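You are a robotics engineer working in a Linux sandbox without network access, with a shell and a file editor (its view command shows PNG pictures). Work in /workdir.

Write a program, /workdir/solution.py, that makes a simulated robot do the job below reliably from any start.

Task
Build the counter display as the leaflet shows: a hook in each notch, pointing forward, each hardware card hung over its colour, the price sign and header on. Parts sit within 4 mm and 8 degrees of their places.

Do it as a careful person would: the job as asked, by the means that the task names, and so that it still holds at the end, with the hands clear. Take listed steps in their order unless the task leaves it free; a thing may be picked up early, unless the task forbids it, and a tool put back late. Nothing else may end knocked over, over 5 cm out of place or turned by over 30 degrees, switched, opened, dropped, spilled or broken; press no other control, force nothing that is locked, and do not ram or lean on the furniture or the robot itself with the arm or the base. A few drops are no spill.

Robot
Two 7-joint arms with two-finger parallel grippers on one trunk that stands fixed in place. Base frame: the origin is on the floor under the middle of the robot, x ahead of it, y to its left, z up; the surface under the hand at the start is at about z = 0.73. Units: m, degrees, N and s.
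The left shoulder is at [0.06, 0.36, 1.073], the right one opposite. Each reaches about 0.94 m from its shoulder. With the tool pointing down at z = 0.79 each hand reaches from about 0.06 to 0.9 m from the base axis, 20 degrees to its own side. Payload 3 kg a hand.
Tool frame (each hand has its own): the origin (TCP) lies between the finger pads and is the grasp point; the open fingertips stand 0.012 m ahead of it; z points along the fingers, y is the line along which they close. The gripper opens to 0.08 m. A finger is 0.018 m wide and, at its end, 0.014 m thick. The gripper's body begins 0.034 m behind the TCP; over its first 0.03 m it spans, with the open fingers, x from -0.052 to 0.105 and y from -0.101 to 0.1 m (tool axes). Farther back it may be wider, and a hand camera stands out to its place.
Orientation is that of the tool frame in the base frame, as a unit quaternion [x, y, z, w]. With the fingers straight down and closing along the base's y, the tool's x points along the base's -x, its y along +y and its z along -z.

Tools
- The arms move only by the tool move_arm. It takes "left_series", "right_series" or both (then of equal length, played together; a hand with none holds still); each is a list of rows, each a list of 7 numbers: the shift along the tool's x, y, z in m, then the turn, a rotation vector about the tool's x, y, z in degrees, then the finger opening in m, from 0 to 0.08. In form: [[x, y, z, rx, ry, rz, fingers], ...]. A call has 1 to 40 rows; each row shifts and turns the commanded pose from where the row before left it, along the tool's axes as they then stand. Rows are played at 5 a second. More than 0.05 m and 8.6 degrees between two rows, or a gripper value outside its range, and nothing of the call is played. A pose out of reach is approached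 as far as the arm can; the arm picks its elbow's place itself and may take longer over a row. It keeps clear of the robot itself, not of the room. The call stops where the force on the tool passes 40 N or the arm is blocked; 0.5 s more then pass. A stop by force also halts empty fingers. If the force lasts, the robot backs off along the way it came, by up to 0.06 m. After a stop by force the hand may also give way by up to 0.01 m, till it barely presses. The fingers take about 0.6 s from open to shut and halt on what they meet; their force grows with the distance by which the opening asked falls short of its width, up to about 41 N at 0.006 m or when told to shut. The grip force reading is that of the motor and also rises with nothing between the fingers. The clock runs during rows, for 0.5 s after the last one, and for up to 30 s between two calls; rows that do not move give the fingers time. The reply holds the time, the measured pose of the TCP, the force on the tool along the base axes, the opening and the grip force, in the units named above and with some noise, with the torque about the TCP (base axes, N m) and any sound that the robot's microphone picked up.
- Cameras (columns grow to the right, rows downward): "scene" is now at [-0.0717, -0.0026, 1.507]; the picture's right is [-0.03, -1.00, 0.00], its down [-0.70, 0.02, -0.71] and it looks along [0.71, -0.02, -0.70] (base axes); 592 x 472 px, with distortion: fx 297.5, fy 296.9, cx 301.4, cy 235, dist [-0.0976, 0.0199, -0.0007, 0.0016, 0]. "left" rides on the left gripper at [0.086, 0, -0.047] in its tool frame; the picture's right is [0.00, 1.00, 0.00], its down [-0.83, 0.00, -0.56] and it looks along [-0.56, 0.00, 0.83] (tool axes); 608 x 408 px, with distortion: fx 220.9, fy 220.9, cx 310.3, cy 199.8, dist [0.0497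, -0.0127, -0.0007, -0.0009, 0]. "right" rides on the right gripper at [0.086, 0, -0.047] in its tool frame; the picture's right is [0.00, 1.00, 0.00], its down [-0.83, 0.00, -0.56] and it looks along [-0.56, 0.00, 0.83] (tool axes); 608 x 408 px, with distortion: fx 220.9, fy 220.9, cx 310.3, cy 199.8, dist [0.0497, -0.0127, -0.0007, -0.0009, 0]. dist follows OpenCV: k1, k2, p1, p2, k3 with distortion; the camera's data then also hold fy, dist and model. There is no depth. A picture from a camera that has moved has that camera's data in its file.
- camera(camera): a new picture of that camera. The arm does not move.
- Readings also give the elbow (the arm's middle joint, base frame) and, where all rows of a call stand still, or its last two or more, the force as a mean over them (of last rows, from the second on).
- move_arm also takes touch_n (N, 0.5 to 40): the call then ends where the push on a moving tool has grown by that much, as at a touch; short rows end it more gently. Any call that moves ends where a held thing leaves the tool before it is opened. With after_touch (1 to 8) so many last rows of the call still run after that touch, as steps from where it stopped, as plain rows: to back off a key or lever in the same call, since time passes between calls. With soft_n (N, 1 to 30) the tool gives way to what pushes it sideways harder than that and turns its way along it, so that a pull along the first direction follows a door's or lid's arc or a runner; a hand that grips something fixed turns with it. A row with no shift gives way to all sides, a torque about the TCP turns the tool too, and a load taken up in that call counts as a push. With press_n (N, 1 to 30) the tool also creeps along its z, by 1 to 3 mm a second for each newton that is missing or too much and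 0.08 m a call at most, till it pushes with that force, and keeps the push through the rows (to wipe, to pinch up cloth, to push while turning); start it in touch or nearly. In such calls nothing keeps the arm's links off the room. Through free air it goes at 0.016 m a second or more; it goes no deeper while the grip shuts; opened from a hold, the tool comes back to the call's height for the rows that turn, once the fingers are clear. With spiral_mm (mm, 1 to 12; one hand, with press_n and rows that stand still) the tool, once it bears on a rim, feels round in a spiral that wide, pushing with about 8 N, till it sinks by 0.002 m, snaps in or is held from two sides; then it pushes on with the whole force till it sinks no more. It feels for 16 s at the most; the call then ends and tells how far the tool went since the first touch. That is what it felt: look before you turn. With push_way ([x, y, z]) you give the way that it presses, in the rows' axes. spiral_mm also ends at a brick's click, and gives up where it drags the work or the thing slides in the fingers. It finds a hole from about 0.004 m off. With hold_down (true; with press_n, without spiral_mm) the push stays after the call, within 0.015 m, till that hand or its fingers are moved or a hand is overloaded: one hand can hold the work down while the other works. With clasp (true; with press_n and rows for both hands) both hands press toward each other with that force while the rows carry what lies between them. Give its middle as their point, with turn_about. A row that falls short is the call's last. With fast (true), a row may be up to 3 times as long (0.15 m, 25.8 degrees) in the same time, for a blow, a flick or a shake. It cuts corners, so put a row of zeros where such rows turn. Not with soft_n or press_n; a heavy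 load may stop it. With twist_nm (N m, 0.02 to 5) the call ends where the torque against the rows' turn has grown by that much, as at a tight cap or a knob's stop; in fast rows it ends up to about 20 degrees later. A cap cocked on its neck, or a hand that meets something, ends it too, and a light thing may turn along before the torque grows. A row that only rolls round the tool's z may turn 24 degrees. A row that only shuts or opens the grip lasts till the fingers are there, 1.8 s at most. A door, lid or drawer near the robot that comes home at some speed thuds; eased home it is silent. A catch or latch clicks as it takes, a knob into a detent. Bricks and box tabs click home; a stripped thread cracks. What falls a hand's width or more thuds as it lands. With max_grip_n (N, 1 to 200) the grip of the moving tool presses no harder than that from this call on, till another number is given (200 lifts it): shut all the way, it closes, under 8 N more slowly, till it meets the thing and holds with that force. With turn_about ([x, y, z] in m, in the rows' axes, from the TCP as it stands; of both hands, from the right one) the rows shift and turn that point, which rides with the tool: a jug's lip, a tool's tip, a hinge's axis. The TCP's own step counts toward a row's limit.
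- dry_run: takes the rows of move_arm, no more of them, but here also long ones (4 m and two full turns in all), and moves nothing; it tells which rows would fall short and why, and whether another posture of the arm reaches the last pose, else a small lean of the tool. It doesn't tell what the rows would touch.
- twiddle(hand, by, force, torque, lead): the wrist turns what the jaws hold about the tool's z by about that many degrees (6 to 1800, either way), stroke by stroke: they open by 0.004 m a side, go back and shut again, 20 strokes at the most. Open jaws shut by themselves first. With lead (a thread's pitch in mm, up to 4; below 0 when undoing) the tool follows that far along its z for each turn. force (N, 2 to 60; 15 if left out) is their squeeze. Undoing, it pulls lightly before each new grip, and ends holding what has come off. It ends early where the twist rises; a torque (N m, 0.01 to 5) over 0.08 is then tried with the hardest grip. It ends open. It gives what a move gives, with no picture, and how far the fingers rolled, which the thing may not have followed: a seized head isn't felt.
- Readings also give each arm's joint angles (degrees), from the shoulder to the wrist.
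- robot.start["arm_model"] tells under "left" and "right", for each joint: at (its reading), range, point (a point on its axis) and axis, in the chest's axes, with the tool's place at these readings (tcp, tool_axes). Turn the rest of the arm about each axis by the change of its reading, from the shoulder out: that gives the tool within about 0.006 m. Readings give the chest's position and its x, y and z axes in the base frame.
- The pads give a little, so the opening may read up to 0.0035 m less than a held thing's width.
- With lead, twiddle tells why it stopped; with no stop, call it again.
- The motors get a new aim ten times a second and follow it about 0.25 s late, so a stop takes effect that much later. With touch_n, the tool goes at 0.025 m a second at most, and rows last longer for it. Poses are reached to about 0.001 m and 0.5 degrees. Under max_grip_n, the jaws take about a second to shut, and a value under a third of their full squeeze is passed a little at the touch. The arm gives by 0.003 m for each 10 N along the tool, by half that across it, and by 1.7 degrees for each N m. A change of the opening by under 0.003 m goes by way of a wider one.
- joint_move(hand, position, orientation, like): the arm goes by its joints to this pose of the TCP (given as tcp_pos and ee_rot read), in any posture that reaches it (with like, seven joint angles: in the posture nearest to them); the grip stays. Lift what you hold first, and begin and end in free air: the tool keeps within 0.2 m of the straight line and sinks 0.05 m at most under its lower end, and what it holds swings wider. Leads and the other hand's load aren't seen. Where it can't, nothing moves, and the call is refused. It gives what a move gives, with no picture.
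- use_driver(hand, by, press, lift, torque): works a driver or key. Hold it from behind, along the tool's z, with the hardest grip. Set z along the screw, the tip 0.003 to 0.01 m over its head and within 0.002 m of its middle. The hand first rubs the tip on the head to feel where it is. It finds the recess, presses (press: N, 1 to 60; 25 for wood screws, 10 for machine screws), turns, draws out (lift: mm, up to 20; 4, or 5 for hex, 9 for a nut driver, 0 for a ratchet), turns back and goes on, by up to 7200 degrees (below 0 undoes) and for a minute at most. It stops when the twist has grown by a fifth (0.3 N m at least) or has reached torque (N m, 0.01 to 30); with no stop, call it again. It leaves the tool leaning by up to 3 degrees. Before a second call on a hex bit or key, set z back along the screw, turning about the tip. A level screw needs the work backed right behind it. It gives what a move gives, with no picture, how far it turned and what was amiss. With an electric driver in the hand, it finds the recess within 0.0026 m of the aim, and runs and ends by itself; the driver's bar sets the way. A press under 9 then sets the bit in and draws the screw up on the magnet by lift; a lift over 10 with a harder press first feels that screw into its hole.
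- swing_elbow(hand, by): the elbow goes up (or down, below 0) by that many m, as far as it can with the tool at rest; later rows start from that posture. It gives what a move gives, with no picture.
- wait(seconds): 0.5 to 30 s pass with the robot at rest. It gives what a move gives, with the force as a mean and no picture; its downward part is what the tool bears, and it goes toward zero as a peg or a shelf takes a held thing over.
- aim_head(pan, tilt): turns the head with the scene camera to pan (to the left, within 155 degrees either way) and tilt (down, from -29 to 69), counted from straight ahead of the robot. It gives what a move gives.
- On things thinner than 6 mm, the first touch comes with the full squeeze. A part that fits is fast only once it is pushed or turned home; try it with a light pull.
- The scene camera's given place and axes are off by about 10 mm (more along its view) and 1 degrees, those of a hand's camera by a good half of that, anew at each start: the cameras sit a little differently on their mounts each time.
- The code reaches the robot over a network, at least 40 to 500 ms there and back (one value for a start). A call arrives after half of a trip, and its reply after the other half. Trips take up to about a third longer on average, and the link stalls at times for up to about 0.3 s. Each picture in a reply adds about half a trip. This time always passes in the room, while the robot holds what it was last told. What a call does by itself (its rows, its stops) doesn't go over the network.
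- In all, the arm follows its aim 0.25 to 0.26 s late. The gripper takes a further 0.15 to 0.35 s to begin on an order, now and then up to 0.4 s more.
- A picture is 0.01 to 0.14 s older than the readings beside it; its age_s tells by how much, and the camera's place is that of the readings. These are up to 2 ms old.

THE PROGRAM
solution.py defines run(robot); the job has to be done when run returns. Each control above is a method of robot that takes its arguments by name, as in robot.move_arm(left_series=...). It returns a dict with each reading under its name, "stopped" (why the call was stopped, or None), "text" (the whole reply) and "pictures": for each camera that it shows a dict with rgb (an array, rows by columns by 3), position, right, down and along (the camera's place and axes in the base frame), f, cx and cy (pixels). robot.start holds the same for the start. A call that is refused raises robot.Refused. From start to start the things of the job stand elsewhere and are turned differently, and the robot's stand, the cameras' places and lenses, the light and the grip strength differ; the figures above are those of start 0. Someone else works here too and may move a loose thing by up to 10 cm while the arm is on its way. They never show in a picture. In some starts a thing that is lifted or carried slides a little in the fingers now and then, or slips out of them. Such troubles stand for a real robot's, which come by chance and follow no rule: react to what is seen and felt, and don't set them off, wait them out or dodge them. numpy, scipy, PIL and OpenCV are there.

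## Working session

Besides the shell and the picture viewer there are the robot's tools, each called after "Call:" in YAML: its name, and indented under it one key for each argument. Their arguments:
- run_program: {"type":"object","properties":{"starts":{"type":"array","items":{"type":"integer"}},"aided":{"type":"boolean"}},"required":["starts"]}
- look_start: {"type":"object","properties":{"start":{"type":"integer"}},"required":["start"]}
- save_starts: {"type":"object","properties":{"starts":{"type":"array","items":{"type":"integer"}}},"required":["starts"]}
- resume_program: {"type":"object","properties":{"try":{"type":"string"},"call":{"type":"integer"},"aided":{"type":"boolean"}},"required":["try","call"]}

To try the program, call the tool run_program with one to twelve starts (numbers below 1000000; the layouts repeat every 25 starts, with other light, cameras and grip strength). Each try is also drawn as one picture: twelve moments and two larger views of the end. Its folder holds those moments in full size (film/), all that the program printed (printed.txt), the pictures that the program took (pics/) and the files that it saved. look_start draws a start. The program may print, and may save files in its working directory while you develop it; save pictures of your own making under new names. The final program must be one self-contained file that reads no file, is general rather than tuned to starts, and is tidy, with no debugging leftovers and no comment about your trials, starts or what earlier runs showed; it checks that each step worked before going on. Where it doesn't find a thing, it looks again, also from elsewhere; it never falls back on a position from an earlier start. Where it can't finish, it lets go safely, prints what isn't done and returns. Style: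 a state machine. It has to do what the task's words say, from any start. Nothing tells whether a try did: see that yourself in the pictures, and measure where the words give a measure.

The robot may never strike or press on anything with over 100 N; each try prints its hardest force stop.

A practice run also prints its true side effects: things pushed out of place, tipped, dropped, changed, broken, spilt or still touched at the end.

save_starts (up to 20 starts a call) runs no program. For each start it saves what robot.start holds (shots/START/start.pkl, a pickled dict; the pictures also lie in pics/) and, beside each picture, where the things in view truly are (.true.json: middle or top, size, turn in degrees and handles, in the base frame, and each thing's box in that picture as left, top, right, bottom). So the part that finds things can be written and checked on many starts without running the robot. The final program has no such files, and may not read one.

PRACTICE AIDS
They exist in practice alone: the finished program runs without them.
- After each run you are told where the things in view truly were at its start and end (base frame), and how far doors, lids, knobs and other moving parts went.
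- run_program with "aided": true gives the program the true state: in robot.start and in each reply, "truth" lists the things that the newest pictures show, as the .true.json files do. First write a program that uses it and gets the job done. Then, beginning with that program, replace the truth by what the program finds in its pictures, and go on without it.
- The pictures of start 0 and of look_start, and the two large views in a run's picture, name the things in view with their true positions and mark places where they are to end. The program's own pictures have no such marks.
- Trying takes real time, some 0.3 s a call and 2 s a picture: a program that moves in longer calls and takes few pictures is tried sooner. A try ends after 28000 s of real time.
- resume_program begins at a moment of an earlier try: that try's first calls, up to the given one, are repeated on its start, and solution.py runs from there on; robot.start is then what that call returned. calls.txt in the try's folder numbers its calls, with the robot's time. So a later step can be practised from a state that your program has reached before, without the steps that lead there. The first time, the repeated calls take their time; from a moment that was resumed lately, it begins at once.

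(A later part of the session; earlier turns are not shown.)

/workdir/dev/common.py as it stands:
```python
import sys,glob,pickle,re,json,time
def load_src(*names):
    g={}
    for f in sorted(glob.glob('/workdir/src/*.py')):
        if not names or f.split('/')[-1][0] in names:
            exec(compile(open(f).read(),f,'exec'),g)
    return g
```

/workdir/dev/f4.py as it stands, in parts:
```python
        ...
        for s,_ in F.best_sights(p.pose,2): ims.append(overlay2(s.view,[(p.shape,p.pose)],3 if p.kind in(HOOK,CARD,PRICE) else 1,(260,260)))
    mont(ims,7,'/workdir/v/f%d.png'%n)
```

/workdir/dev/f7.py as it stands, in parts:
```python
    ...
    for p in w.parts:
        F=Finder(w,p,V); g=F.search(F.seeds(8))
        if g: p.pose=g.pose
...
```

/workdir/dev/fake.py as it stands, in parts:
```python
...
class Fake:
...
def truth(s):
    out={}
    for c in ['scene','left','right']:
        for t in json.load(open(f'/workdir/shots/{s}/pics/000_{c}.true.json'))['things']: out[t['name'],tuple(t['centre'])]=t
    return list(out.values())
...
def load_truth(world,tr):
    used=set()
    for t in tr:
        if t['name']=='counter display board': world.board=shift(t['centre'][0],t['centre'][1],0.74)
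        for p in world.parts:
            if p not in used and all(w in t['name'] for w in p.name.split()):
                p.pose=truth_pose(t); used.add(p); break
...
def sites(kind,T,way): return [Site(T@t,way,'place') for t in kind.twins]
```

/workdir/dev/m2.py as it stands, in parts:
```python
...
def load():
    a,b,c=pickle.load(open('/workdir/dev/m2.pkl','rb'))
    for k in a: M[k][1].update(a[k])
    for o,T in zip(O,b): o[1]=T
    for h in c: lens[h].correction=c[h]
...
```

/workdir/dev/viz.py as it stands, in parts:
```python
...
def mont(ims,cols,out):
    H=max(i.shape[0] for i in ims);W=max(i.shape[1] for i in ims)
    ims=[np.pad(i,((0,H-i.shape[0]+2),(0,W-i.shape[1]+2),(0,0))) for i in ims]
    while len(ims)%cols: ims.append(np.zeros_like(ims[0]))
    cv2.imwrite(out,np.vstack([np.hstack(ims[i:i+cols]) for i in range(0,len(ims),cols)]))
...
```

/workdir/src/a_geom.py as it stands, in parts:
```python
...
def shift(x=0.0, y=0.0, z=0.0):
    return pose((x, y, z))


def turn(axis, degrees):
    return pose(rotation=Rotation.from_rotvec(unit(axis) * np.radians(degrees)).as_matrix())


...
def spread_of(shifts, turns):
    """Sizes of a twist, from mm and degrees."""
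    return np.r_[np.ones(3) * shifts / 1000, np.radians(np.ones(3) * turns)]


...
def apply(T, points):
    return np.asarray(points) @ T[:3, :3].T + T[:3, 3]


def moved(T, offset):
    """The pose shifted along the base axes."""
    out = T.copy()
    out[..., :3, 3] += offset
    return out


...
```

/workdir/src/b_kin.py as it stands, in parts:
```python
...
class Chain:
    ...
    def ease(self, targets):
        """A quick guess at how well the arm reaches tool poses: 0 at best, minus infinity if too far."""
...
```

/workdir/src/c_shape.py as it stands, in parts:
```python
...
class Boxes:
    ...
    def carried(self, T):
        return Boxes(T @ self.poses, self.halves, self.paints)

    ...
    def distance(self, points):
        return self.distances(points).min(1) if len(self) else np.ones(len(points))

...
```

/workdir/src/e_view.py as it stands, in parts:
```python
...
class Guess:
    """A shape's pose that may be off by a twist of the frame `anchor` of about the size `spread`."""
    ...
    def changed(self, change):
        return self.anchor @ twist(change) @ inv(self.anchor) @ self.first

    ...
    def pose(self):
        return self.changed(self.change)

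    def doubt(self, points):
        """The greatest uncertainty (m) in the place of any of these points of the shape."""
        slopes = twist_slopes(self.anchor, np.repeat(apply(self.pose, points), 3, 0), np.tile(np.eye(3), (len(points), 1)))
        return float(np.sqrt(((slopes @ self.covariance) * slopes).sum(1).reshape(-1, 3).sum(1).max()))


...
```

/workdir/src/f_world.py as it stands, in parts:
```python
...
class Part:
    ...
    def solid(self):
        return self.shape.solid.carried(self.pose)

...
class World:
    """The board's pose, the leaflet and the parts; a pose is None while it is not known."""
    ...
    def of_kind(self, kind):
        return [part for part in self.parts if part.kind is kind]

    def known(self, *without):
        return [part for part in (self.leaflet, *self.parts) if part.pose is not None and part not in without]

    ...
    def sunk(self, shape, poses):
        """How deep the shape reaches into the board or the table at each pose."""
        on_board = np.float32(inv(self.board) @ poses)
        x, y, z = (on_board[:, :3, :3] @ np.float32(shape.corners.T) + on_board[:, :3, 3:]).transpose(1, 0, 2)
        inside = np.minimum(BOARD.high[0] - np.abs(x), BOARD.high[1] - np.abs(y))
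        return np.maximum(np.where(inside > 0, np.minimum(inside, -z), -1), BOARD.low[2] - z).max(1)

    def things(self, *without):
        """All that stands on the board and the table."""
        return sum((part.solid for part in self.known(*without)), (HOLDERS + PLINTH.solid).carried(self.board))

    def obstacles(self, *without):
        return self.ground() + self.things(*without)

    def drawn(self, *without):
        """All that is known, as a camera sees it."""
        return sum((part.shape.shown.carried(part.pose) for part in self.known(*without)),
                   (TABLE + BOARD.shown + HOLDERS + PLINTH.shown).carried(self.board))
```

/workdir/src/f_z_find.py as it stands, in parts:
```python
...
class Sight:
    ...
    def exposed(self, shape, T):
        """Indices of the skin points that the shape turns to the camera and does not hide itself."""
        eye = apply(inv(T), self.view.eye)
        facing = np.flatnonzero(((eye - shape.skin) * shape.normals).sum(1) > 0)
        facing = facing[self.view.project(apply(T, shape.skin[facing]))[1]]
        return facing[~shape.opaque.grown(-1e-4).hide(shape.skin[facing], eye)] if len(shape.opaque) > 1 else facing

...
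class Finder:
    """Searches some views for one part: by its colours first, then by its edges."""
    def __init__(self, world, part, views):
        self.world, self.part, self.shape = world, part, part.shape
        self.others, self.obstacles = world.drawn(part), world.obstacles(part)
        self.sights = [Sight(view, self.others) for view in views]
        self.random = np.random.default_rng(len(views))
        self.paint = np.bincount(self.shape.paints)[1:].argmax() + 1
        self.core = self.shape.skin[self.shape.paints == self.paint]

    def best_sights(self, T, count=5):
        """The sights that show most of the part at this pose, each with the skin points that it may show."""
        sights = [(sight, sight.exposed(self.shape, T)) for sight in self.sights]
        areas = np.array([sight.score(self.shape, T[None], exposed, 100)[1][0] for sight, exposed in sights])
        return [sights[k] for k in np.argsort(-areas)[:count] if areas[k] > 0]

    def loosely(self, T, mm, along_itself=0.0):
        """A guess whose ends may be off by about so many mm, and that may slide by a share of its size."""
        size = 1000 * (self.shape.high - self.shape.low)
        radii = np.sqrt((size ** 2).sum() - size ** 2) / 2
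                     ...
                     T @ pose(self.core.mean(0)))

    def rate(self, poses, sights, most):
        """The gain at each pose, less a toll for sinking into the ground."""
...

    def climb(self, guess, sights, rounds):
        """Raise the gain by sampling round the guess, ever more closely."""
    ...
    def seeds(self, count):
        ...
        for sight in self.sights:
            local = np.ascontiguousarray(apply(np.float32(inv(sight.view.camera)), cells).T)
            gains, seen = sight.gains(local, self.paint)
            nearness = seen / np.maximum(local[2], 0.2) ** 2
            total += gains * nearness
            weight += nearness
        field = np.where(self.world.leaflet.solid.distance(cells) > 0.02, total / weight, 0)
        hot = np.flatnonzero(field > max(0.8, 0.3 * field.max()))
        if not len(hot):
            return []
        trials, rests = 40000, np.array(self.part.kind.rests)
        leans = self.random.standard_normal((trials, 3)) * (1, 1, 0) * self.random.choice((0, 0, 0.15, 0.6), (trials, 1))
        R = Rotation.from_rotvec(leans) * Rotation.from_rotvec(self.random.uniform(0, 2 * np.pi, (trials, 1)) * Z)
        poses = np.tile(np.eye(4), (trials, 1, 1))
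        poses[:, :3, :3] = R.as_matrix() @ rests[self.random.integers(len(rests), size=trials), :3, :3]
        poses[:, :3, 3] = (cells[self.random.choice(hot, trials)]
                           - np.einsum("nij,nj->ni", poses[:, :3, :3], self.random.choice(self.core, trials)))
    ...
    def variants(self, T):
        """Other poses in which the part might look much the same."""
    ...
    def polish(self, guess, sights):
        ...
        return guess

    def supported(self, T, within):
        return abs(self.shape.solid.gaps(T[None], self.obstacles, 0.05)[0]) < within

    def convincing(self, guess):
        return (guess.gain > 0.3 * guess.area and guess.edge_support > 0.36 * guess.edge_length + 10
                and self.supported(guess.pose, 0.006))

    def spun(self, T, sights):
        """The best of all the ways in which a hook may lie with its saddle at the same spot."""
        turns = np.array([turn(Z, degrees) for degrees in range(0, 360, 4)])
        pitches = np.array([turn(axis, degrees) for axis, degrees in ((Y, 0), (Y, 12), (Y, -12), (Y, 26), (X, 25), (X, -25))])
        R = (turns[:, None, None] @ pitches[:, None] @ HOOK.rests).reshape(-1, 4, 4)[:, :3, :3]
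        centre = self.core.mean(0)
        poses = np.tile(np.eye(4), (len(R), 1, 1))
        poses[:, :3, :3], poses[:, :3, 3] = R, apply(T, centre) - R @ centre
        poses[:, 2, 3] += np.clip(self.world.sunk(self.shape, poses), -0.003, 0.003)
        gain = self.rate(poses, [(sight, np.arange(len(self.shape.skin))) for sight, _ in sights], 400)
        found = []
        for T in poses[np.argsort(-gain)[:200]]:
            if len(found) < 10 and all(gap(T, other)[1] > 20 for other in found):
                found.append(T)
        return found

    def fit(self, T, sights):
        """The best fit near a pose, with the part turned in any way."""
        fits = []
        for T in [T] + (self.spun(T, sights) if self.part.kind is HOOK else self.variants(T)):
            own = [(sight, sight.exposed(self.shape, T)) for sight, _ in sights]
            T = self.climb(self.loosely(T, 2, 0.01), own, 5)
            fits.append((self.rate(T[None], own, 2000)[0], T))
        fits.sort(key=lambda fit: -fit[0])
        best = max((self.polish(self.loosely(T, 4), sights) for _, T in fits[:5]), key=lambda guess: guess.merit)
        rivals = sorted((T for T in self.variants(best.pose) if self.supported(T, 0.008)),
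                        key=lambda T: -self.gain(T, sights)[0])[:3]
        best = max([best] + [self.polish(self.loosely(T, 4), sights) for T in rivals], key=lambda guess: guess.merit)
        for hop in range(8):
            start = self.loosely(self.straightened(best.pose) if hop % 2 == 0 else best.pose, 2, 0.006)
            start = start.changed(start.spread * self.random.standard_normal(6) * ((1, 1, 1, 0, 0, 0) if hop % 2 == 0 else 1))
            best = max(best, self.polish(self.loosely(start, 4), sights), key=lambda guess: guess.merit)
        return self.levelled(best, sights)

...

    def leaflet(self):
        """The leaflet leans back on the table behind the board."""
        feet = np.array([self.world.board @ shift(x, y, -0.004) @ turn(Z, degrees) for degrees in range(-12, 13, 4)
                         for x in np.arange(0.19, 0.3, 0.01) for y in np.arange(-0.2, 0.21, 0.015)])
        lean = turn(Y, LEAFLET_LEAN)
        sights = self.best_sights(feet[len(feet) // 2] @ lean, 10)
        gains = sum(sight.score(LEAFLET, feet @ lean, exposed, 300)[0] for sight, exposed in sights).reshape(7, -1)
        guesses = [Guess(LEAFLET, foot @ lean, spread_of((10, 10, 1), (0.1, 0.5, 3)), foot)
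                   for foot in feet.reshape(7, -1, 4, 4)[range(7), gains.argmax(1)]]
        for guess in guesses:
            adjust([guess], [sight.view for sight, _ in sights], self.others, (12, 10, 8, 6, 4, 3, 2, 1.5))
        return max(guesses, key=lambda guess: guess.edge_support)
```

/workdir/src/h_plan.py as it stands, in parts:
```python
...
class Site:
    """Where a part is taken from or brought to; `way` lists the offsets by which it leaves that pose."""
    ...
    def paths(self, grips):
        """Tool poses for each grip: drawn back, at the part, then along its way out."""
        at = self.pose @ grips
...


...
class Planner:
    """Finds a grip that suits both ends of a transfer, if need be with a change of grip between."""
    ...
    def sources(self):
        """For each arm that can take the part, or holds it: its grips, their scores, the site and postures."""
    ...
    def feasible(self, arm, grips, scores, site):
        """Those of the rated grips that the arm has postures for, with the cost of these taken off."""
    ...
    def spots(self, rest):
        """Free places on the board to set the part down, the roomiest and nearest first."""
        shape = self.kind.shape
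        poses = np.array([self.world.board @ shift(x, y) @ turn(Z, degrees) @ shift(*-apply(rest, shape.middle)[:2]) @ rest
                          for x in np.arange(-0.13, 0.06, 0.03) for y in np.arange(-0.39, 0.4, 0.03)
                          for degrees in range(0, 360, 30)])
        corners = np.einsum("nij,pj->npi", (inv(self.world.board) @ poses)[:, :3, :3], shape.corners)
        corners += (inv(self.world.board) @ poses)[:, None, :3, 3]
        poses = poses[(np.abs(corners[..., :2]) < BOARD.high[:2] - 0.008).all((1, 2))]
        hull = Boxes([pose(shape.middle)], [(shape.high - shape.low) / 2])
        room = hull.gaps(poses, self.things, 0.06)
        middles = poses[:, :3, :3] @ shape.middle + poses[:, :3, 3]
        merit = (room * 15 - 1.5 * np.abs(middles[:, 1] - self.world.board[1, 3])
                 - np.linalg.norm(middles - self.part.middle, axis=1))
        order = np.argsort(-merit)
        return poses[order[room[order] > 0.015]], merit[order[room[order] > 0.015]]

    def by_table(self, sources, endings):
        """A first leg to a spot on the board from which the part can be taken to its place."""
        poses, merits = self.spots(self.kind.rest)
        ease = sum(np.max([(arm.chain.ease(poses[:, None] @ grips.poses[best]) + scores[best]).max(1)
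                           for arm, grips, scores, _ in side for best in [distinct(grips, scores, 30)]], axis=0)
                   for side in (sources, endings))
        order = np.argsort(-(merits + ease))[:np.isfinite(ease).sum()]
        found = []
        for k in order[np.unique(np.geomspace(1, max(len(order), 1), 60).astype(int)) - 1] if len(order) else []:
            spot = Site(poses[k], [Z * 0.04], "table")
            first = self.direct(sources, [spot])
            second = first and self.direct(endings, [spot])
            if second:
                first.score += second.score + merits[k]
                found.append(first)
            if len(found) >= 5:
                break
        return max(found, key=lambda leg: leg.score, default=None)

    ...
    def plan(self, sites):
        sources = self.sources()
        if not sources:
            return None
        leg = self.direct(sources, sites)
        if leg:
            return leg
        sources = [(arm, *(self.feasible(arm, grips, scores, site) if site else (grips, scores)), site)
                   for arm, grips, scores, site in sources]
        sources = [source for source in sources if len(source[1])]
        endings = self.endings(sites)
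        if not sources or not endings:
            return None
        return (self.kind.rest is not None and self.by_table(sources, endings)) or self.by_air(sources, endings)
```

```bash
cd /workdir && export OMP_NUM_THREADS=1 && python dev/f7.py 28 30 35 38 44 46 && python -c "
import cv2;a=cv2.imread('v/a.png');cv2.imwrite('v/a.png',cv2.resize(a,None,fx=0.7,fy=0.7,interpolation=cv2.INTER_AREA))"
```

```text
28 price sign true [-100 -299   19] seed [ -99 -301   19] climb [-100 -300   23] 2.49 True fit [-100 -300   19] [-0.  0.  1.] g/a 2.46 edge 0.82 gap -0.1
28 hook true [132 512   4] seed [135 513   4] climb [129 511  15] 0.44 True fit [132 512   4] [-0. -0.  1.] g/a 2.86 edge 0.66 gap 0.0
28 hook true [-191  224   -2] seed [ 93 157  12] climb [ 95 153  13] 0.98 False fit [ 89 161  11] [-0.    1.    0.03] g/a 1.45 edge 0.36 gap -13.2
30 false [-0.069  0.069  0.006]
30 hook true [-170  224   -2] seed [-200  208   -2] climb [-202  208   -2] 2.16 True fit [-202  208   -1] [-0.  1. -0.] g/a 2.12 edge 0.62 gap 0.3
35 false [ 0.225 -0.183  0.034]
35 hook true [-171  269   13] seed [-175  270   14] climb [-173  271   16] 1.61 True fit [-173  269   14] [ 0. -0.  1.] g/a 3.17 edge 0.65 gap 0.3
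38 hook true [-35 221  13] seed [-35 221  10] climb [-33 220  15] 1.45 True fit [-36 221  14] [-0. -0.  1.] g/a 3.43 edge 0.54 gap 0.1
44 crossbar true [-22 -28  14] seed [-15 -31  17] climb [-16 -27  21] 2.42 True fit [-14 -20  27] [-0.03  0.01  1.  ] g/a 1.89 edge 0.38 gap 6.9
44 price sign true [-100 -300   18] seed [ -98 -297   19] climb [-100 -299   21] 2.10 True fit [-100 -299   19] [0. 0. 1.] g/a 2.07 edge 0.74 gap -0.2
46 crossbar true [-68 140  16] seed [-66 143  12] climb [-66 139  15] 2.40 True fit [-67 139  16] [0.01 0.03 1.  ] g/a 3.10 edge 0.73 gap -0.2
46 hook true [-44 395  14] seed [-41 395  14] climb [-41 394  15] 1.98 True fit [-43 394  14] [-0. -0.  1.] g/a 3.59 edge 0.65 gap -0.0
46 hook true [ 48 384  14] seed [ 49 384  14] climb [ 50 384  15] 1.90 True fit [ 48 384  14] [ 0. -0.  1.] g/a 3.78 edge 0.65 gap -0.0
```

View /workdir/v/a.png

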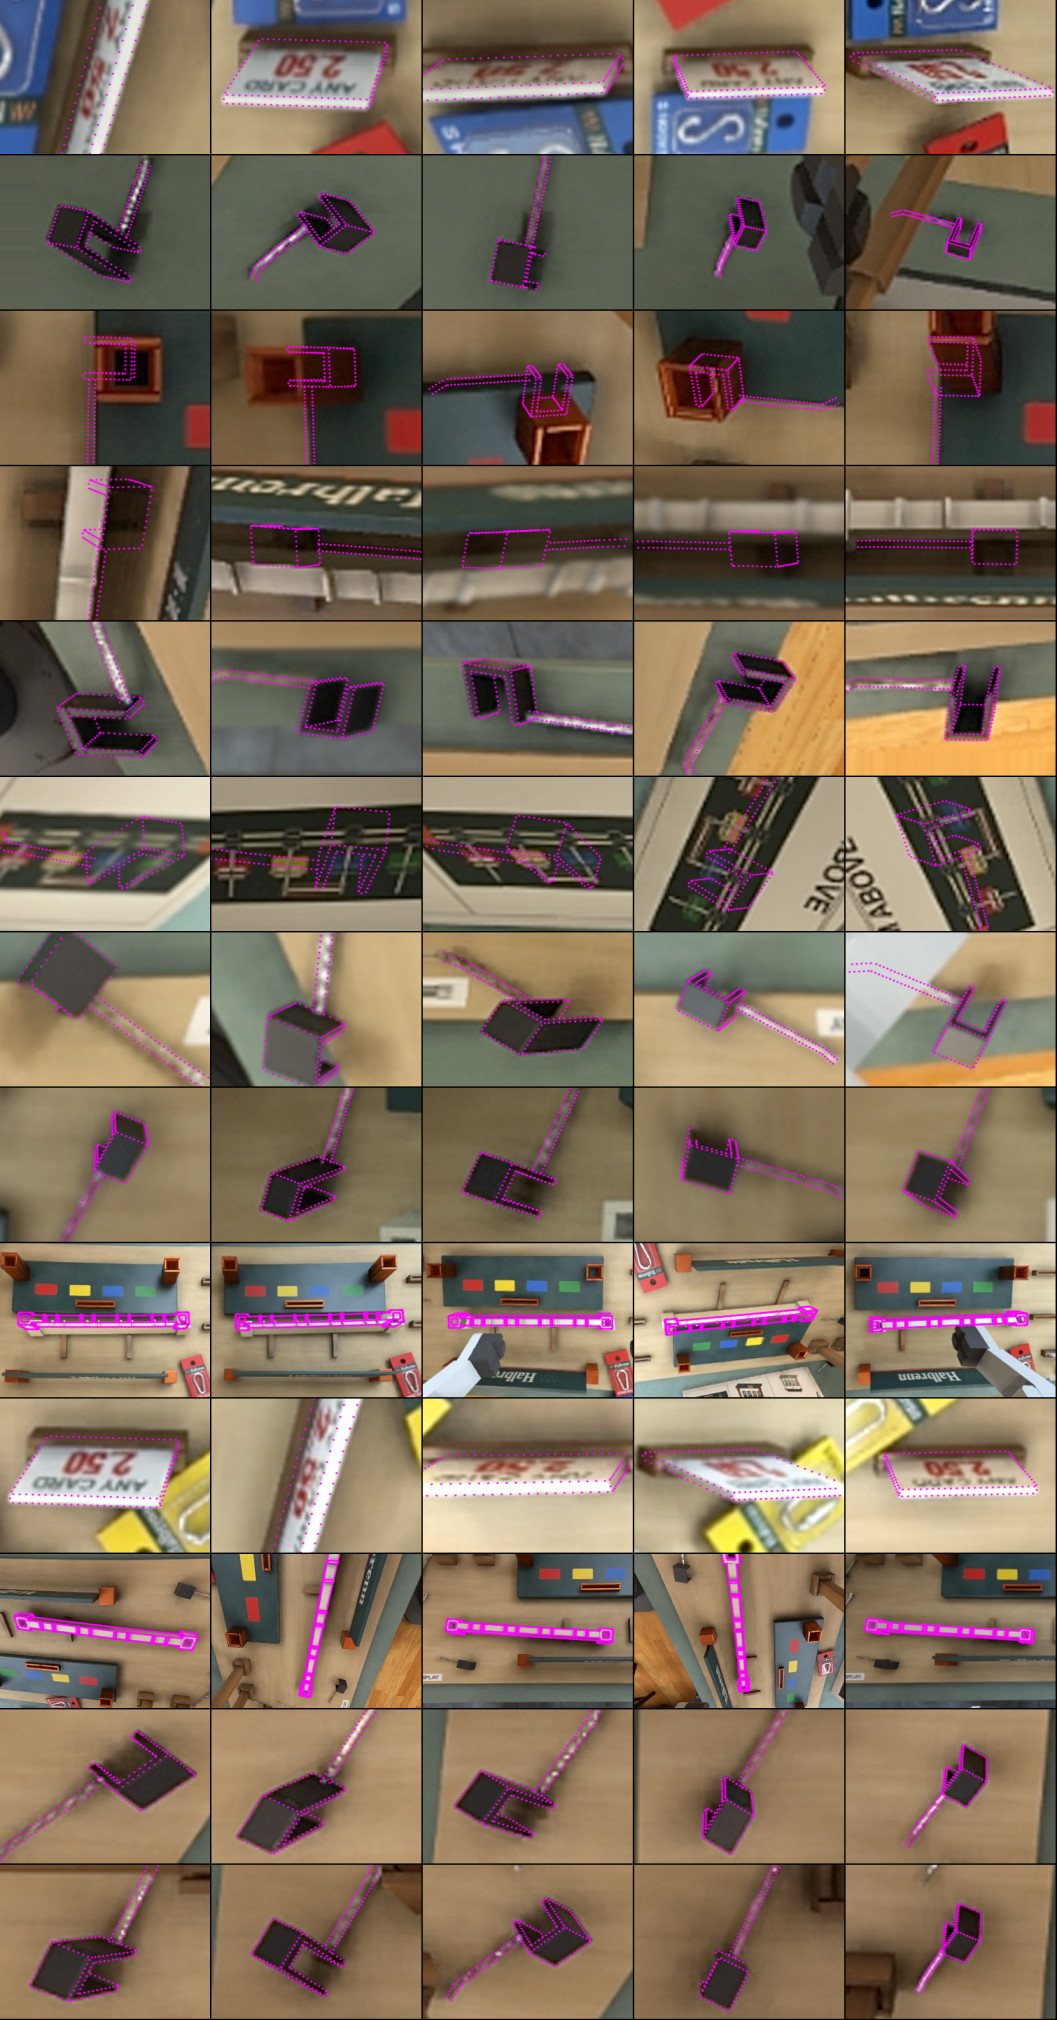

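```bash
cd /workdir && export OMP_NUM_THREADS=1 && python - <<'EOF'
def rep(a,b,cnt=1):
    global s
    assert a in s,a
    s=s.replace(a,b) if cnt==0 else s.replace(a,b,cnt)
s=open('src/f_z_find.py').read()
i=s.index('    def supported'); j=s.index('    def leaflet')
s=s[:i]+'''    def supported(self, T, within):
        return abs(self.shape.solid.gaps(T[None], self.obstacles, 0.05)[0]) < within

    def trust(self, guess):
        """Above 0 for a fit that may be believed, above 1 for one beyond doubt."""
        if not guess.area or not self.supported(guess.pose, 0.006):
            return -1.0
        return min(guess.gain / guess.area - 0.5, ((guess.edge_support - 10) / max(guess.edge_length, 1) - 0.36) / 0.16)

    def spun(self, T, sights, count):
        """The best of all the ways in which a hook may lie with its saddle at the same spot."""
        turns = np.array([turn(Z, degrees) for degrees in range(0, 360, 4)])
        pitches = np.array([turn(axis, degrees) for axis, degrees in ((Y, 0), (Y, 12), (Y, -12), (Y, 26), (X, 25), (X, -25))])
        R = (turns[:, None, None] @ pitches[:, None] @ HOOK.rests).reshape(-1, 4, 4)[:, :3, :3]
        centre = self.core.mean(0)
        poses = np.tile(np.eye(4), (len(R), 1, 1))
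        poses[:, :3, :3], poses[:, :3, 3] = R, apply(T, centre) - R @ centre
        poses[:, 2, 3] += np.clip(self.world.sunk(self.shape, poses), -0.004, 0.004)
        gain = self.rate(poses, [(sight, np.arange(len(self.shape.skin))) for sight, _ in sights], 250)
        found = []
        for T in poses[np.argsort(-gain)[:200]]:
            if len(found) < count and all(gap(T, other)[1] > 20 for other in found):
                found.append(T)
        return found

    def straightened(self, T):
        """The pose turned about its middle till the part lies level."""
        up = max((rest[2, :3] for twin in self.part.kind.twins for rest in self.part.kind.rests @ twin), key=T[2, :3].dot)
        middle = apply(T, self.core.mean(0))
        return pose(middle, Rotation.align_vectors([Z], [T[:3, :3] @ up])[0].as_matrix()) @ pose(-middle) @ T

    def lowered(self, T):
        """The pose moved up or down a little, to where the part would come to rest."""
        poses = np.array([moved(T, Z * rise) for rise in np.arange(-0.016, 0.008, 0.001)])
        gaps = self.shape.solid.gaps(poses, self.obstacles, 0.001)
        return poses[(gaps > min(gaps.max(), 0) - 5e-4).argmax()]

    def improve(self, best, starts, sights):
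        return max([best] + [self.polish(self.loosely(T, 4), sights) for T in starts], key=lambda guess: guess.merit)

    def fit(self, T, sights):
        """The best fit near a pose, with the part turned in any way."""
        best, fits = self.polish(self.loosely(T, 4), sights), []
        for T in [T] + (self.spun(T, sights, 8) if self.part.kind is HOOK else self.variants(T)):
            own = [(sight, sight.exposed(self.shape, T)) for sight, _ in sights]
            T = self.climb(self.loosely(T, 2, 0.01), own, 5)
            fits.append((self.rate(T[None], own, 2000)[0], T))
        fits.sort(key=lambda fit: -fit[0])
        best = self.improve(best, [T for _, T in fits[:4]], sights)
        best = self.improve(best, [self.lowered(self.straightened(T)) for T in (best.pose, *[T for _, T in fits[:2]])], sights)
        for hop in range(20):
            if hop >= 3 and self.trust(best) > 1.3 or hop >= 6 and self.trust(best) < -0.5:
                break
            start = self.loosely(best.pose, 2 + hop % 3 * 1.5, 0.01)
            T = start.changed(start.spread * self.random.standard_normal(6))
            best = self.improve(best, [self.lowered(T) if hop % 2 else T], sights)
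        rivals = sorted((T for T in self.variants(best.pose) if self.supported(T, 0.008)), key=lambda T: -self.gain(T, sights)[0])
        return self.levelled(self.improve(best, rivals[:3], sights), sights)

    def levelled(self, guess, sights):
        """The fit with the part set straight on the ground, unless the edges speak against that."""
        T = self.straightened(guess.pose)
        depth = self.world.sunk(self.shape, T[None])[0]
        if gap(T, guess.pose)[1] > 12 or abs(depth) > 0.005:
            return guess
        level = Guess(self.shape, moved(T, Z * depth), spread_of((3, 3, 0.4), (0.1, 0.1, 5)))
        return level if self.polish(level, sights).edge_support > 0.95 * guess.edge_support else guess

    def search(self, seeds):
        """The most trustworthy fit that can be reached from any of the seeds, if there is one."""
        rough = []
        for T in seeds:
            sights = self.best_sights(T)
            if sights:
                T = self.spun(T, sights, 1)[0] if self.part.kind is HOOK else T
                T = self.climb(self.loosely(T, 4, 0.06), [(sight, sight.exposed(self.shape, T)) for sight, _ in sights], 8)
                guess = self.polish(self.loosely(T, 4), sights)
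                if guess.gain > 0 and self.supported(guess.pose, 0.012):
                    rough.append((guess.merit / guess.area, guess.pose, sights))
        fits = []
        for _, T, sights in sorted(rough, key=lambda found: -found[0])[:4]:
            fits.append(self.fit(T, sights))
            if self.trust(fits[-1]) > 1:
                break
        return max((guess for guess in fits if self.trust(guess) > 0), key=self.trust, default=None)

'''+s[j:]
rep("world.drawn(part), world.obstacles(part)","world.drawn(part), world.obstacles(part, world.leaflet)")
rep("        if not len(hot):","        hot = hot[self.obstacles.distance(cells[hot]) > -0.001]\n        if not len(hot):")
open('src/f_z_find.py','w').write(s)
EOF
sed -i 's/F.seeds(8)/F.seeds(10)/' dev/f4.py dev/f7.py
time (python dev/f4.py 25 26 27 28 29 30 31 > /tmp/a.txt &  python dev/f4.py 33 35 36 38 41 44 46 48 > /tmp/b.txt; wait); cat /tmp/a.txt /tmp/b.txt | grep -B1 -v leaflet | grep -v '^--'
```

```text
30 leaflet 0.75
   green card none 2
31 leaflet 0.72
   blue card    gain/area 4.27 area  9897 edge 0.67 doubt 0.58 up [ 1.   -0.01  0.08] [-1.2 -0.4  2.4] 5deg 0.5+0.8s <<<
35 leaflet 0.78
   price sign   gain/area 2.33 area  4830 edge 0.74 doubt 0.63 up [-0.05  0.    1.  ] [-2.5  0.1  1.9] 3deg 0.4+0.7s <<<
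real	3m44.583s
user	6m28.339s
sys	0m11.832s
```

```bash
cd /workdir && export OMP_NUM_THREADS=1 && python - <<'EOF'
def rep(a,b,cnt=1):
    global s
    assert a in s,a
    s=s.replace(a,b) if cnt==0 else s.replace(a,b,cnt)
s=open('src/f_z_find.py').read()
rep("        return min(guess.gain / guess.area - 0.5, ((guess.edge_support - 10) / max(guess.edge_length, 1) - 0.36) / 0.16)",
"""        share = (guess.edge_support - 10) / max(guess.edge_length, 1)
        return min(guess.gain / guess.area - 0.5, (share - (0.27 if self.part.colour else 0.36)) / 0.16)""")
open('src/f_z_find.py','w').write(s)
s=open('dev/f4.py').read()
rep("    mont(ims,7,'/workdir/v/f%d.png'%n)","    mont(ims,7,'/workdir/v/f%d.png'%n); pickle.dump((w.board,w.leaflet.pose,[p.pose for p in w.parts]),open('/workdir/dev/lay%d.pkl'%(n%25),'wb'))")
open('dev/f4.py','w').write(s)
EOF
time (python dev/f4.py 25 26 27 28 29 30 31 > /tmp/a.txt &  python dev/f4.py 33 35 36 38 41 44 46 48 > /tmp/b.txt; wait); cat /tmp/a.txt /tmp/b.txt | grep -B1 -v leaflet | grep -v '^--'; cat dev/t_plan.py dev/t_far.py
```

```text
30 leaflet 0.75
   green card   gain/area 0.81 area  4148 edge 0.29 doubt 1.08 up [ 0.88  0.47 -0.08] [-9.7 -0.2  8.2] 0deg 0.5+0.8s <<<
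31 leaflet 0.72
   blue card    gain/area 4.27 area  9897 edge 0.67 doubt 0.58 up [ 1.   -0.01  0.08] [-1.2 -0.4  2.4] 5deg 0.6+1.0s <<<
35 leaflet 0.78
   price sign   gain/area 2.33 area  4830 edge 0.74 doubt 0.63 up [-0.05  0.    1.  ] [-2.5  0.1  1.9] 3deg 0.4+0.6s <<<
from fake import *
for n in map(int,sys.argv[1:]):
    w=World(); rig=Rig(Fake(n),w); load_truth(w,truth(n)); B=w.board; print('---',n,B[:3,3])
    def do(p,T,way):
        if p.pose is None: print(p.name,'unknown'); return
        t=time.time(); leg=Planner(rig,p).plan(sites(p.kind,T,way)); print(p.name,'%.1fs'%(time.time()-t),show(leg)); p.pose=T
    for p,y in zip(w.of_kind(POST),POST_Y): do(p,B@shift(.086,y/1000,.016),[Z*0.05])
    do(w.of_kind(PRICE)[0],B@shift(.025,0,.016),[Z*0.025])
    do(w.of_kind(CROSSBAR)[0],B@shift(.086,0,.162),[Z*0.06])
    for p,y in zip(w.of_kind(HOOK),NOTCH_Y):
        do(p,B@shift(.086,y/1000,.160+0.008),[Z*0.025]); p.pose=B@shift(.086,y/1000,.160)
    for p in w.of_kind(CARD): do(p,B@shift(.056,PATCHES[p.colour]/1000,.1635-.032),[-X*0.03,-X*0.04+Z*0.005,-X*0.055+Z*0.005])
    do(w.of_kind(HEADER)[0],B@shift(.086,0,.182),[Z*0.04])
from fake import *
for n in range(25):
    w=World(); load_truth(w,truth(n))
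    for p in w.parts:
        if p.pose is None: print(n,p.name,'unseen'); continue
        if p.kind in(HOOK,CARD):
            g=apply(p.pose,(0,0,0.012) if p.kind is HOOK else (0,0,-0.012))
            sh=min(([0.06,s*0.36] for s in(-1,1)),key=lambda s:np.linalg.norm(g[:2]-s)); d=g[:2]-sh; D=np.linalg.norm(d)
            ax=-p.pose[:3,0] if p.kind is HOOK else p.pose[:3,2]
            if D>0.80: print(n,p.name,'D %.3f'%D,g,'y0 %.2f'%w.board[1,3],'axis vs reach %.0f'%angle(ax[:2],d), 'up %.2f'%p.pose[2,2 if p.kind is HOOK else 0])
real	4m15.111s
user	7m17.021s
sys	0m13.979s
```

```bash
cd /workdir && export OMP_NUM_THREADS=1 && python - <<'EOF'
def rep(a,b,cnt=1):
    global s
    assert a in s,a
    s=s.replace(a,b) if cnt==0 else s.replace(a,b,cnt)
s=open('src/h_plan.py').read()
rep("        poses, merits = self.spots(self.kind.rest)\n","        poses, merits = map(np.concatenate, zip(*map(self.spots, self.kind.stable)))\n")
rep("self.kind.rest is not None and","len(self.kind.stable) and")
rep("@ shift(*-apply(rest, shape.middle)[:2]) @ rest","@ rest")
open('src/h_plan.py','w').write(s)
EOF
cat > dev/t_plan.py <<'EOF'
from fake import *
import os
def layout(n):
    w=World(); rig=Rig(Fake(n),w); load_truth(w,truth(n)); f='/workdir/dev/lay%d.pkl'%n
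    if os.path.exists(f):
        w.board,w.leaflet.pose,ps=pickle.load(open(f,'rb'))
        for p,T in zip(w.parts,ps): p.pose=T
    else: w.leaflet.pose=w.board@shift(0.215,0.03,-0.004)@turn(Y,30)
    return w,rig
if __name__=='__main__':
  for n in map(int,sys.argv[1:]):
    w,rig=layout(n); B=w.board; out=[]; t0=time.time()
    def do(p,T,way):
        if p.pose is None: out.append(p.name+' unknown'); return
        P=Planner(rig,p); leg=P.plan(sites(p.kind,T,way))
        loc=(apply(inv(B),p.middle)*1000).round().astype(int)
        if not leg:
            src=P.sources(); out.append('%s NONE at %s up %s src %s feas %s'%(p.name,loc,p.pose[2,:3].round(1),[len(s[1]) for s in src],[len(P.feasible(a,g,sc,si)[0]) for a,g,sc,si in src]))
        elif leg.destination.kind!='place': out.append('%s %s'%(p.name,leg.destination.kind))
        p.pose=T
    for p,y in zip(w.of_kind(POST),POST_Y): do(p,B@shift(.085,y/1000,.016),[Z*0.05])
    do(w.of_kind(PRICE)[0],B@shift(.023,0,.016),[Z*0.025])
    do(w.of_kind(CROSSBAR)[0],B@shift(.085,0,.166),[Z*0.06])
    for p,y in zip(w.of_kind(HOOK),NOTCH_Y):
        do(p,B@shift(.085,y/1000,.1653+0.004),[Z*0.025]); p.pose=B@shift(.085,y/1000,.1653)
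    for p in w.of_kind(CARD): do(p,B@shift(.056,PATCHES[p.colour]/1000,.135),[-X*0.028,-X*0.038+Z*0.005,-X*0.055+Z*0.005])
    do(w.of_kind(HEADER)[0],B@shift(.085,0,.186),[Z*0.04])
    print(n,'%.0fs'%(time.time()-t0),'; '.join(out),flush=True)
EOF
time (python dev/t_plan.py $(seq 0 12) > /tmp/a.txt 2>&1 &  python dev/t_plan.py $(seq 13 24) > /tmp/b.txt 2>&1; wait); cat /tmp/a.txt /tmp/b.txt
```

```text
0 3s hook table; hook table; red card NONE at [ 195 -254    1] up [1.  0.1 0. ] src [] feas []
1 4s post table; hook table; hook table; red card table; yellow card NONE at [ 187 -218    3] up [ 0.9 -0.4 -0. ] src [] feas []
2 3s hook table; hook table; hook table; hook NONE at [158 377  21] up [-0.5  0.   0.9] src [] feas []; red card NONE at [121 -19  23] up [0.9 0.1 0.4] src [] feas []
3 4s hook table; hook table; yellow card NONE at [ 142 -246    7] up [ 1.  0. -0.] src [] feas []; blue card table; green card table
4 2s hook NONE at [209 327   2] up [0. 0. 1.] src [] feas []; hook table; red card NONE at [ 134 -216    8] up [ 1.  0. -0.] src [] feas []; blue card table
5 4s hook table; hook table; hook NONE at [162 315  21] up [-0.5 -0.   0.9] src [] feas []; hook table; red card air; blue card table; green card NONE at [ 175 -341   11] up [ 0.9  0.5 -0.1] src [] feas []
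6 3s post table; hook NONE at [138 266  12] up [0. 0. 1.] src [] feas []; hook table; hook table; yellow card NONE at [  44 -241    8] up [ 1.  0. -0.] src [] feas []; green card NONE at [ 183 -340    3] up [ 0.9  0.4 -0. ] src [] feas []
7 2s hook NONE at [216 324   2] up [0. 0. 1.] src [] feas []; hook table; red card table; blue card table
8 2s hook table; hook table; red card NONE at [ 179 -256    6] up [ 1.  -0.2 -0.2] src [] feas []; yellow card NONE at [ 161 -148    7] up [ 1.  0. -0.] src [] feas []; blue card table
9 3s hook table; hook table; red card table
10 2s hook table; hook table; yellow card NONE at [ 154 -136    7] up [ 1. -0. -0.] src [] feas []
11 2s hook table; hook table; yellow card NONE at [ 194 -265    1] up [1.  0.  0.1] src [] feas []
12 3s hook table; hook table; blue card table
13 4s hook table; hook NONE at [-67 467  -2] up [-0.  1. -0.] src [60] feas [60]; yellow card NONE at [ 195 -290   -3] up [ 1. -0. -0.] src [] feas []; green card table
14 4s hook table; hook table; yellow card table; green card table
15 3s hook table; hook table; hook table; green card NONE at [ 142 -228    7] up [1. 0. 0.] src [] feas []
16 5s post air; hook table; hook table; hook table; red card NONE at [ 173 -118    7] up [1.  0.1 0.2] src [] feas []; yellow card table; green card NONE at [ 159 -177    7] up [1. 0. 0.] src [] feas []
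17 3s hook table; hook table; hook table
18 5s hook table; hook NONE at [211 329  -2] up [0. 1. 0.] src [] feas []; hook table; hook NONE at [-198  254   -2] up [0. 1. 0.] src [1, 1] feas [1, 1]; yellow card table; blue card table; green card table
19 4s post table; crossbar NONE at [-22 -30  16] up [-0.4  0.   0.9] src [] feas []; hook table; hook table; green card table
20 2s hook table; hook NONE at [150 253  12] up [0. 0. 1.] src [] feas []; yellow card table; blue card NONE at [  45 -222    7] up [1. 0. 0.] src [] feas []
21 5s post air; hook table; hook table; red card NONE at [153  19   7] up [ 1. -0. -0.] src [] feas []; yellow card table; green card table
22 3s hook table; blue card NONE at [ 162 -198    7] up [1. 0. 0.] src [] feas []; green card table
23 3s crossbar NONE at [161 -13  12] up [ 0. -0.  1.] src [] feas []; hook table; hook table; red card table; blue card NONE at [-50 -93   9] up [1.  0.1 0. ] src [] feas []
24 4s hook table; hook table; hook NONE at [ 87 198  12] up [0. 0. 1.] src [] feas []; hook table; blue card table
real	0m45.987s
user	1m24.040s
sys	0m0.409s
```

```bash
cd /workdir && export OMP_NUM_THREADS=1 && cat > dev/t_why.py <<'EOF'
from t_plan import *
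for n in range(25):
    w,rig=layout(n); B=w.board
    for p in w.parts:
        P=Planner(rig,p); g=p.kind.grips; site=Site(p.pose,[Z*0.05],'table')
        if P.sources(): continue
        gr=g.gaps(p.pose,P.ground,0.002)>0.0007; th=g.gaps(p.pose,P.things,0.005)>0.0007; fx=g.gaps(p.pose,(HOLDERS+PLINTH.solid).carried(B),0.005)>0.0007
        e=np.max([a.chain.ease(site.paths(g.poses)).min(1) for a in rig.arms],0)>-np.inf
        e1=np.max([a.chain.ease(p.pose@g.poses) for a in rig.arms],0)>-np.inf
        blk=[q.name for q in w.known(p) if (gr&fx&e&(g.gaps(p.pose,w.things(p,q),0.005)>0.0007)).any()]
        ax=p.pose[:3,0 if p.kind is HOOK else 2 if p.kind is CARD else 1]
        print(n,p.name,(apply(inv(B),p.middle)*1000).round().astype(int),'yaw %.0f'%np.degrees(np.arctan2(ax[1],ax[0])),'up',p.pose[2,:3].round(1),'ground',gr.sum(),'+fixed',(gr&fx).sum(),'+things',(gr&th).sum(),'| reach',(gr&e).sum(),(gr&e1).sum(),'+fixed',(gr&fx&e).sum(),blk)
EOF
python dev/t_why.py
```

```text
0 red card [ 195 -254    1] yaw -122 up [1.  0.1 0. ] ground 60 +fixed 59 +things 48 | reach 0 0 +fixed 0 []
0 hook [161 333  12] yaw -86 up [0. 0. 1.] ground 259 +fixed 246 +things 11 | reach 42 42 +fixed 29 []
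1 yellow card [ 187 -218    3] yaw 112 up [ 0.9 -0.4 -0. ] ground 32 +fixed 32 +things 20 | reach 0 0 +fixed 0 []
2 hook [158 377  21] yaw 25 up [-0.5  0.   0.9] ground 123 +fixed 120 +things 82 | reach 0 0 +fixed 0 []
4 hook [209 327   2] yaw -131 up [0. 0. 1.] ground 129 +fixed 123 +things 35 | reach 3 3 +fixed 0 []
5 green card [ 175 -341   11] yaw -104 up [ 0.9  0.5 -0.1] ground 36 +fixed 36 +things 31 | reach 0 0 +fixed 0 []
5 hook [162 315  21] yaw 54 up [-0.5 -0.   0.9] ground 103 +fixed 101 +things 62 | reach 0 0 +fixed 0 []
6 green card [ 183 -340    3] yaw -92 up [ 0.9  0.4 -0. ] ground 21 +fixed 21 +things 21 | reach 0 0 +fixed 0 []
6 hook [138 266  12] yaw -96 up [0. 0. 1.] ground 261 +fixed 78 +things 0 | reach 43 43 +fixed 4 []
6 hook [113 379  12] yaw -132 up [-0.  0.  1.] ground 262 +fixed 2 +things 0 | reach 156 156 +fixed 1 ['post']
7 hook [216 324   2] yaw 130 up [0. 0. 1.] ground 210 +fixed 201 +things 85 | reach 0 0 +fixed 0 []
8 red card [ 179 -256    6] yaw 39 up [ 1.  -0.2 -0.2] ground 181 +fixed 176 +things 35 | reach 25 25 +fixed 25 ['blue card']
8 yellow card [ 161 -148    7] yaw -99 up [ 1.  0. -0.] ground 112 +fixed 46 +things 12 | reach 2 2 +fixed 0 []
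9 hook [151 291  12] yaw 95 up [0. 0. 1.] ground 261 +fixed 168 +things 10 | reach 42 42 +fixed 30 []
10 hook [ 89 370  12] yaw -14 up [-0. -0.  1.] ground 273 +fixed 102 +things 10 | reach 162 162 +fixed 66 ['post']
11 yellow card [ 194 -265    1] yaw -146 up [1.  0.  0.1] ground 90 +fixed 90 +things 30 | reach 0 0 +fixed 0 []
11 hook [202 303   2] yaw -89 up [ 0. -0.  1.] ground 245 +fixed 221 +things 46 | reach 8 8 +fixed 8 []
13 yellow card [ 195 -290   -3] yaw 89 up [ 1. -0. -0.] ground 20 +fixed 20 +things 14 | reach 2 2 +fixed 2 ['blue card']
13 green card [-130 -211    7] yaw 98 up [ 1. -0.  0.] ground 112 +fixed 106 +things 0 | reach 112 112 +fixed 106 ['header', 'red card']
15 hook [129 365  12] yaw -158 up [0. 0. 1.] ground 269 +fixed 8 +things 0 | reach 185 185 +fixed 8 ['post']
16 red card [ 173 -118    7] yaw -153 up [1.  0.1 0.2] ground 142 +fixed 89 +things 0 | reach 12 12 +fixed 0 []
16 green card [ 159 -177    7] yaw -151 up [1. 0. 0.] ground 130 +fixed 112 +things 0 | reach 19 19 +fixed 5 ['red card']
18 hook [211 329  -2] yaw -174 up [0. 1. 0.] ground 2 +fixed 2 +things 0 | reach 0 0 +fixed 0 []
19 hook [201 338   7] yaw -176 up [ 0.2 -0.   1. ] ground 270 +fixed 250 +things 38 | reach 47 47 +fixed 27 []
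20 hook [150 253  12] yaw -94 up [0. 0. 1.] ground 259 +fixed 167 +things 0 | reach 42 42 +fixed 22 []
23 crossbar [161 -13  12] yaw 90 up [ 0. -0.  1.] ground 640 +fixed 460 +things 209 | reach 0 0 +fixed 0 []
24 hook [160 382  12] yaw -75 up [0. 0. 1.] ground 279 +fixed 264 +things 70 | reach 42 42 +fixed 27 []
24 hook [ 87 198  12] yaw -8 up [0. 0. 1.] ground 266 +fixed 70 +things 2 | reach 54 54 +fixed 0 []
```

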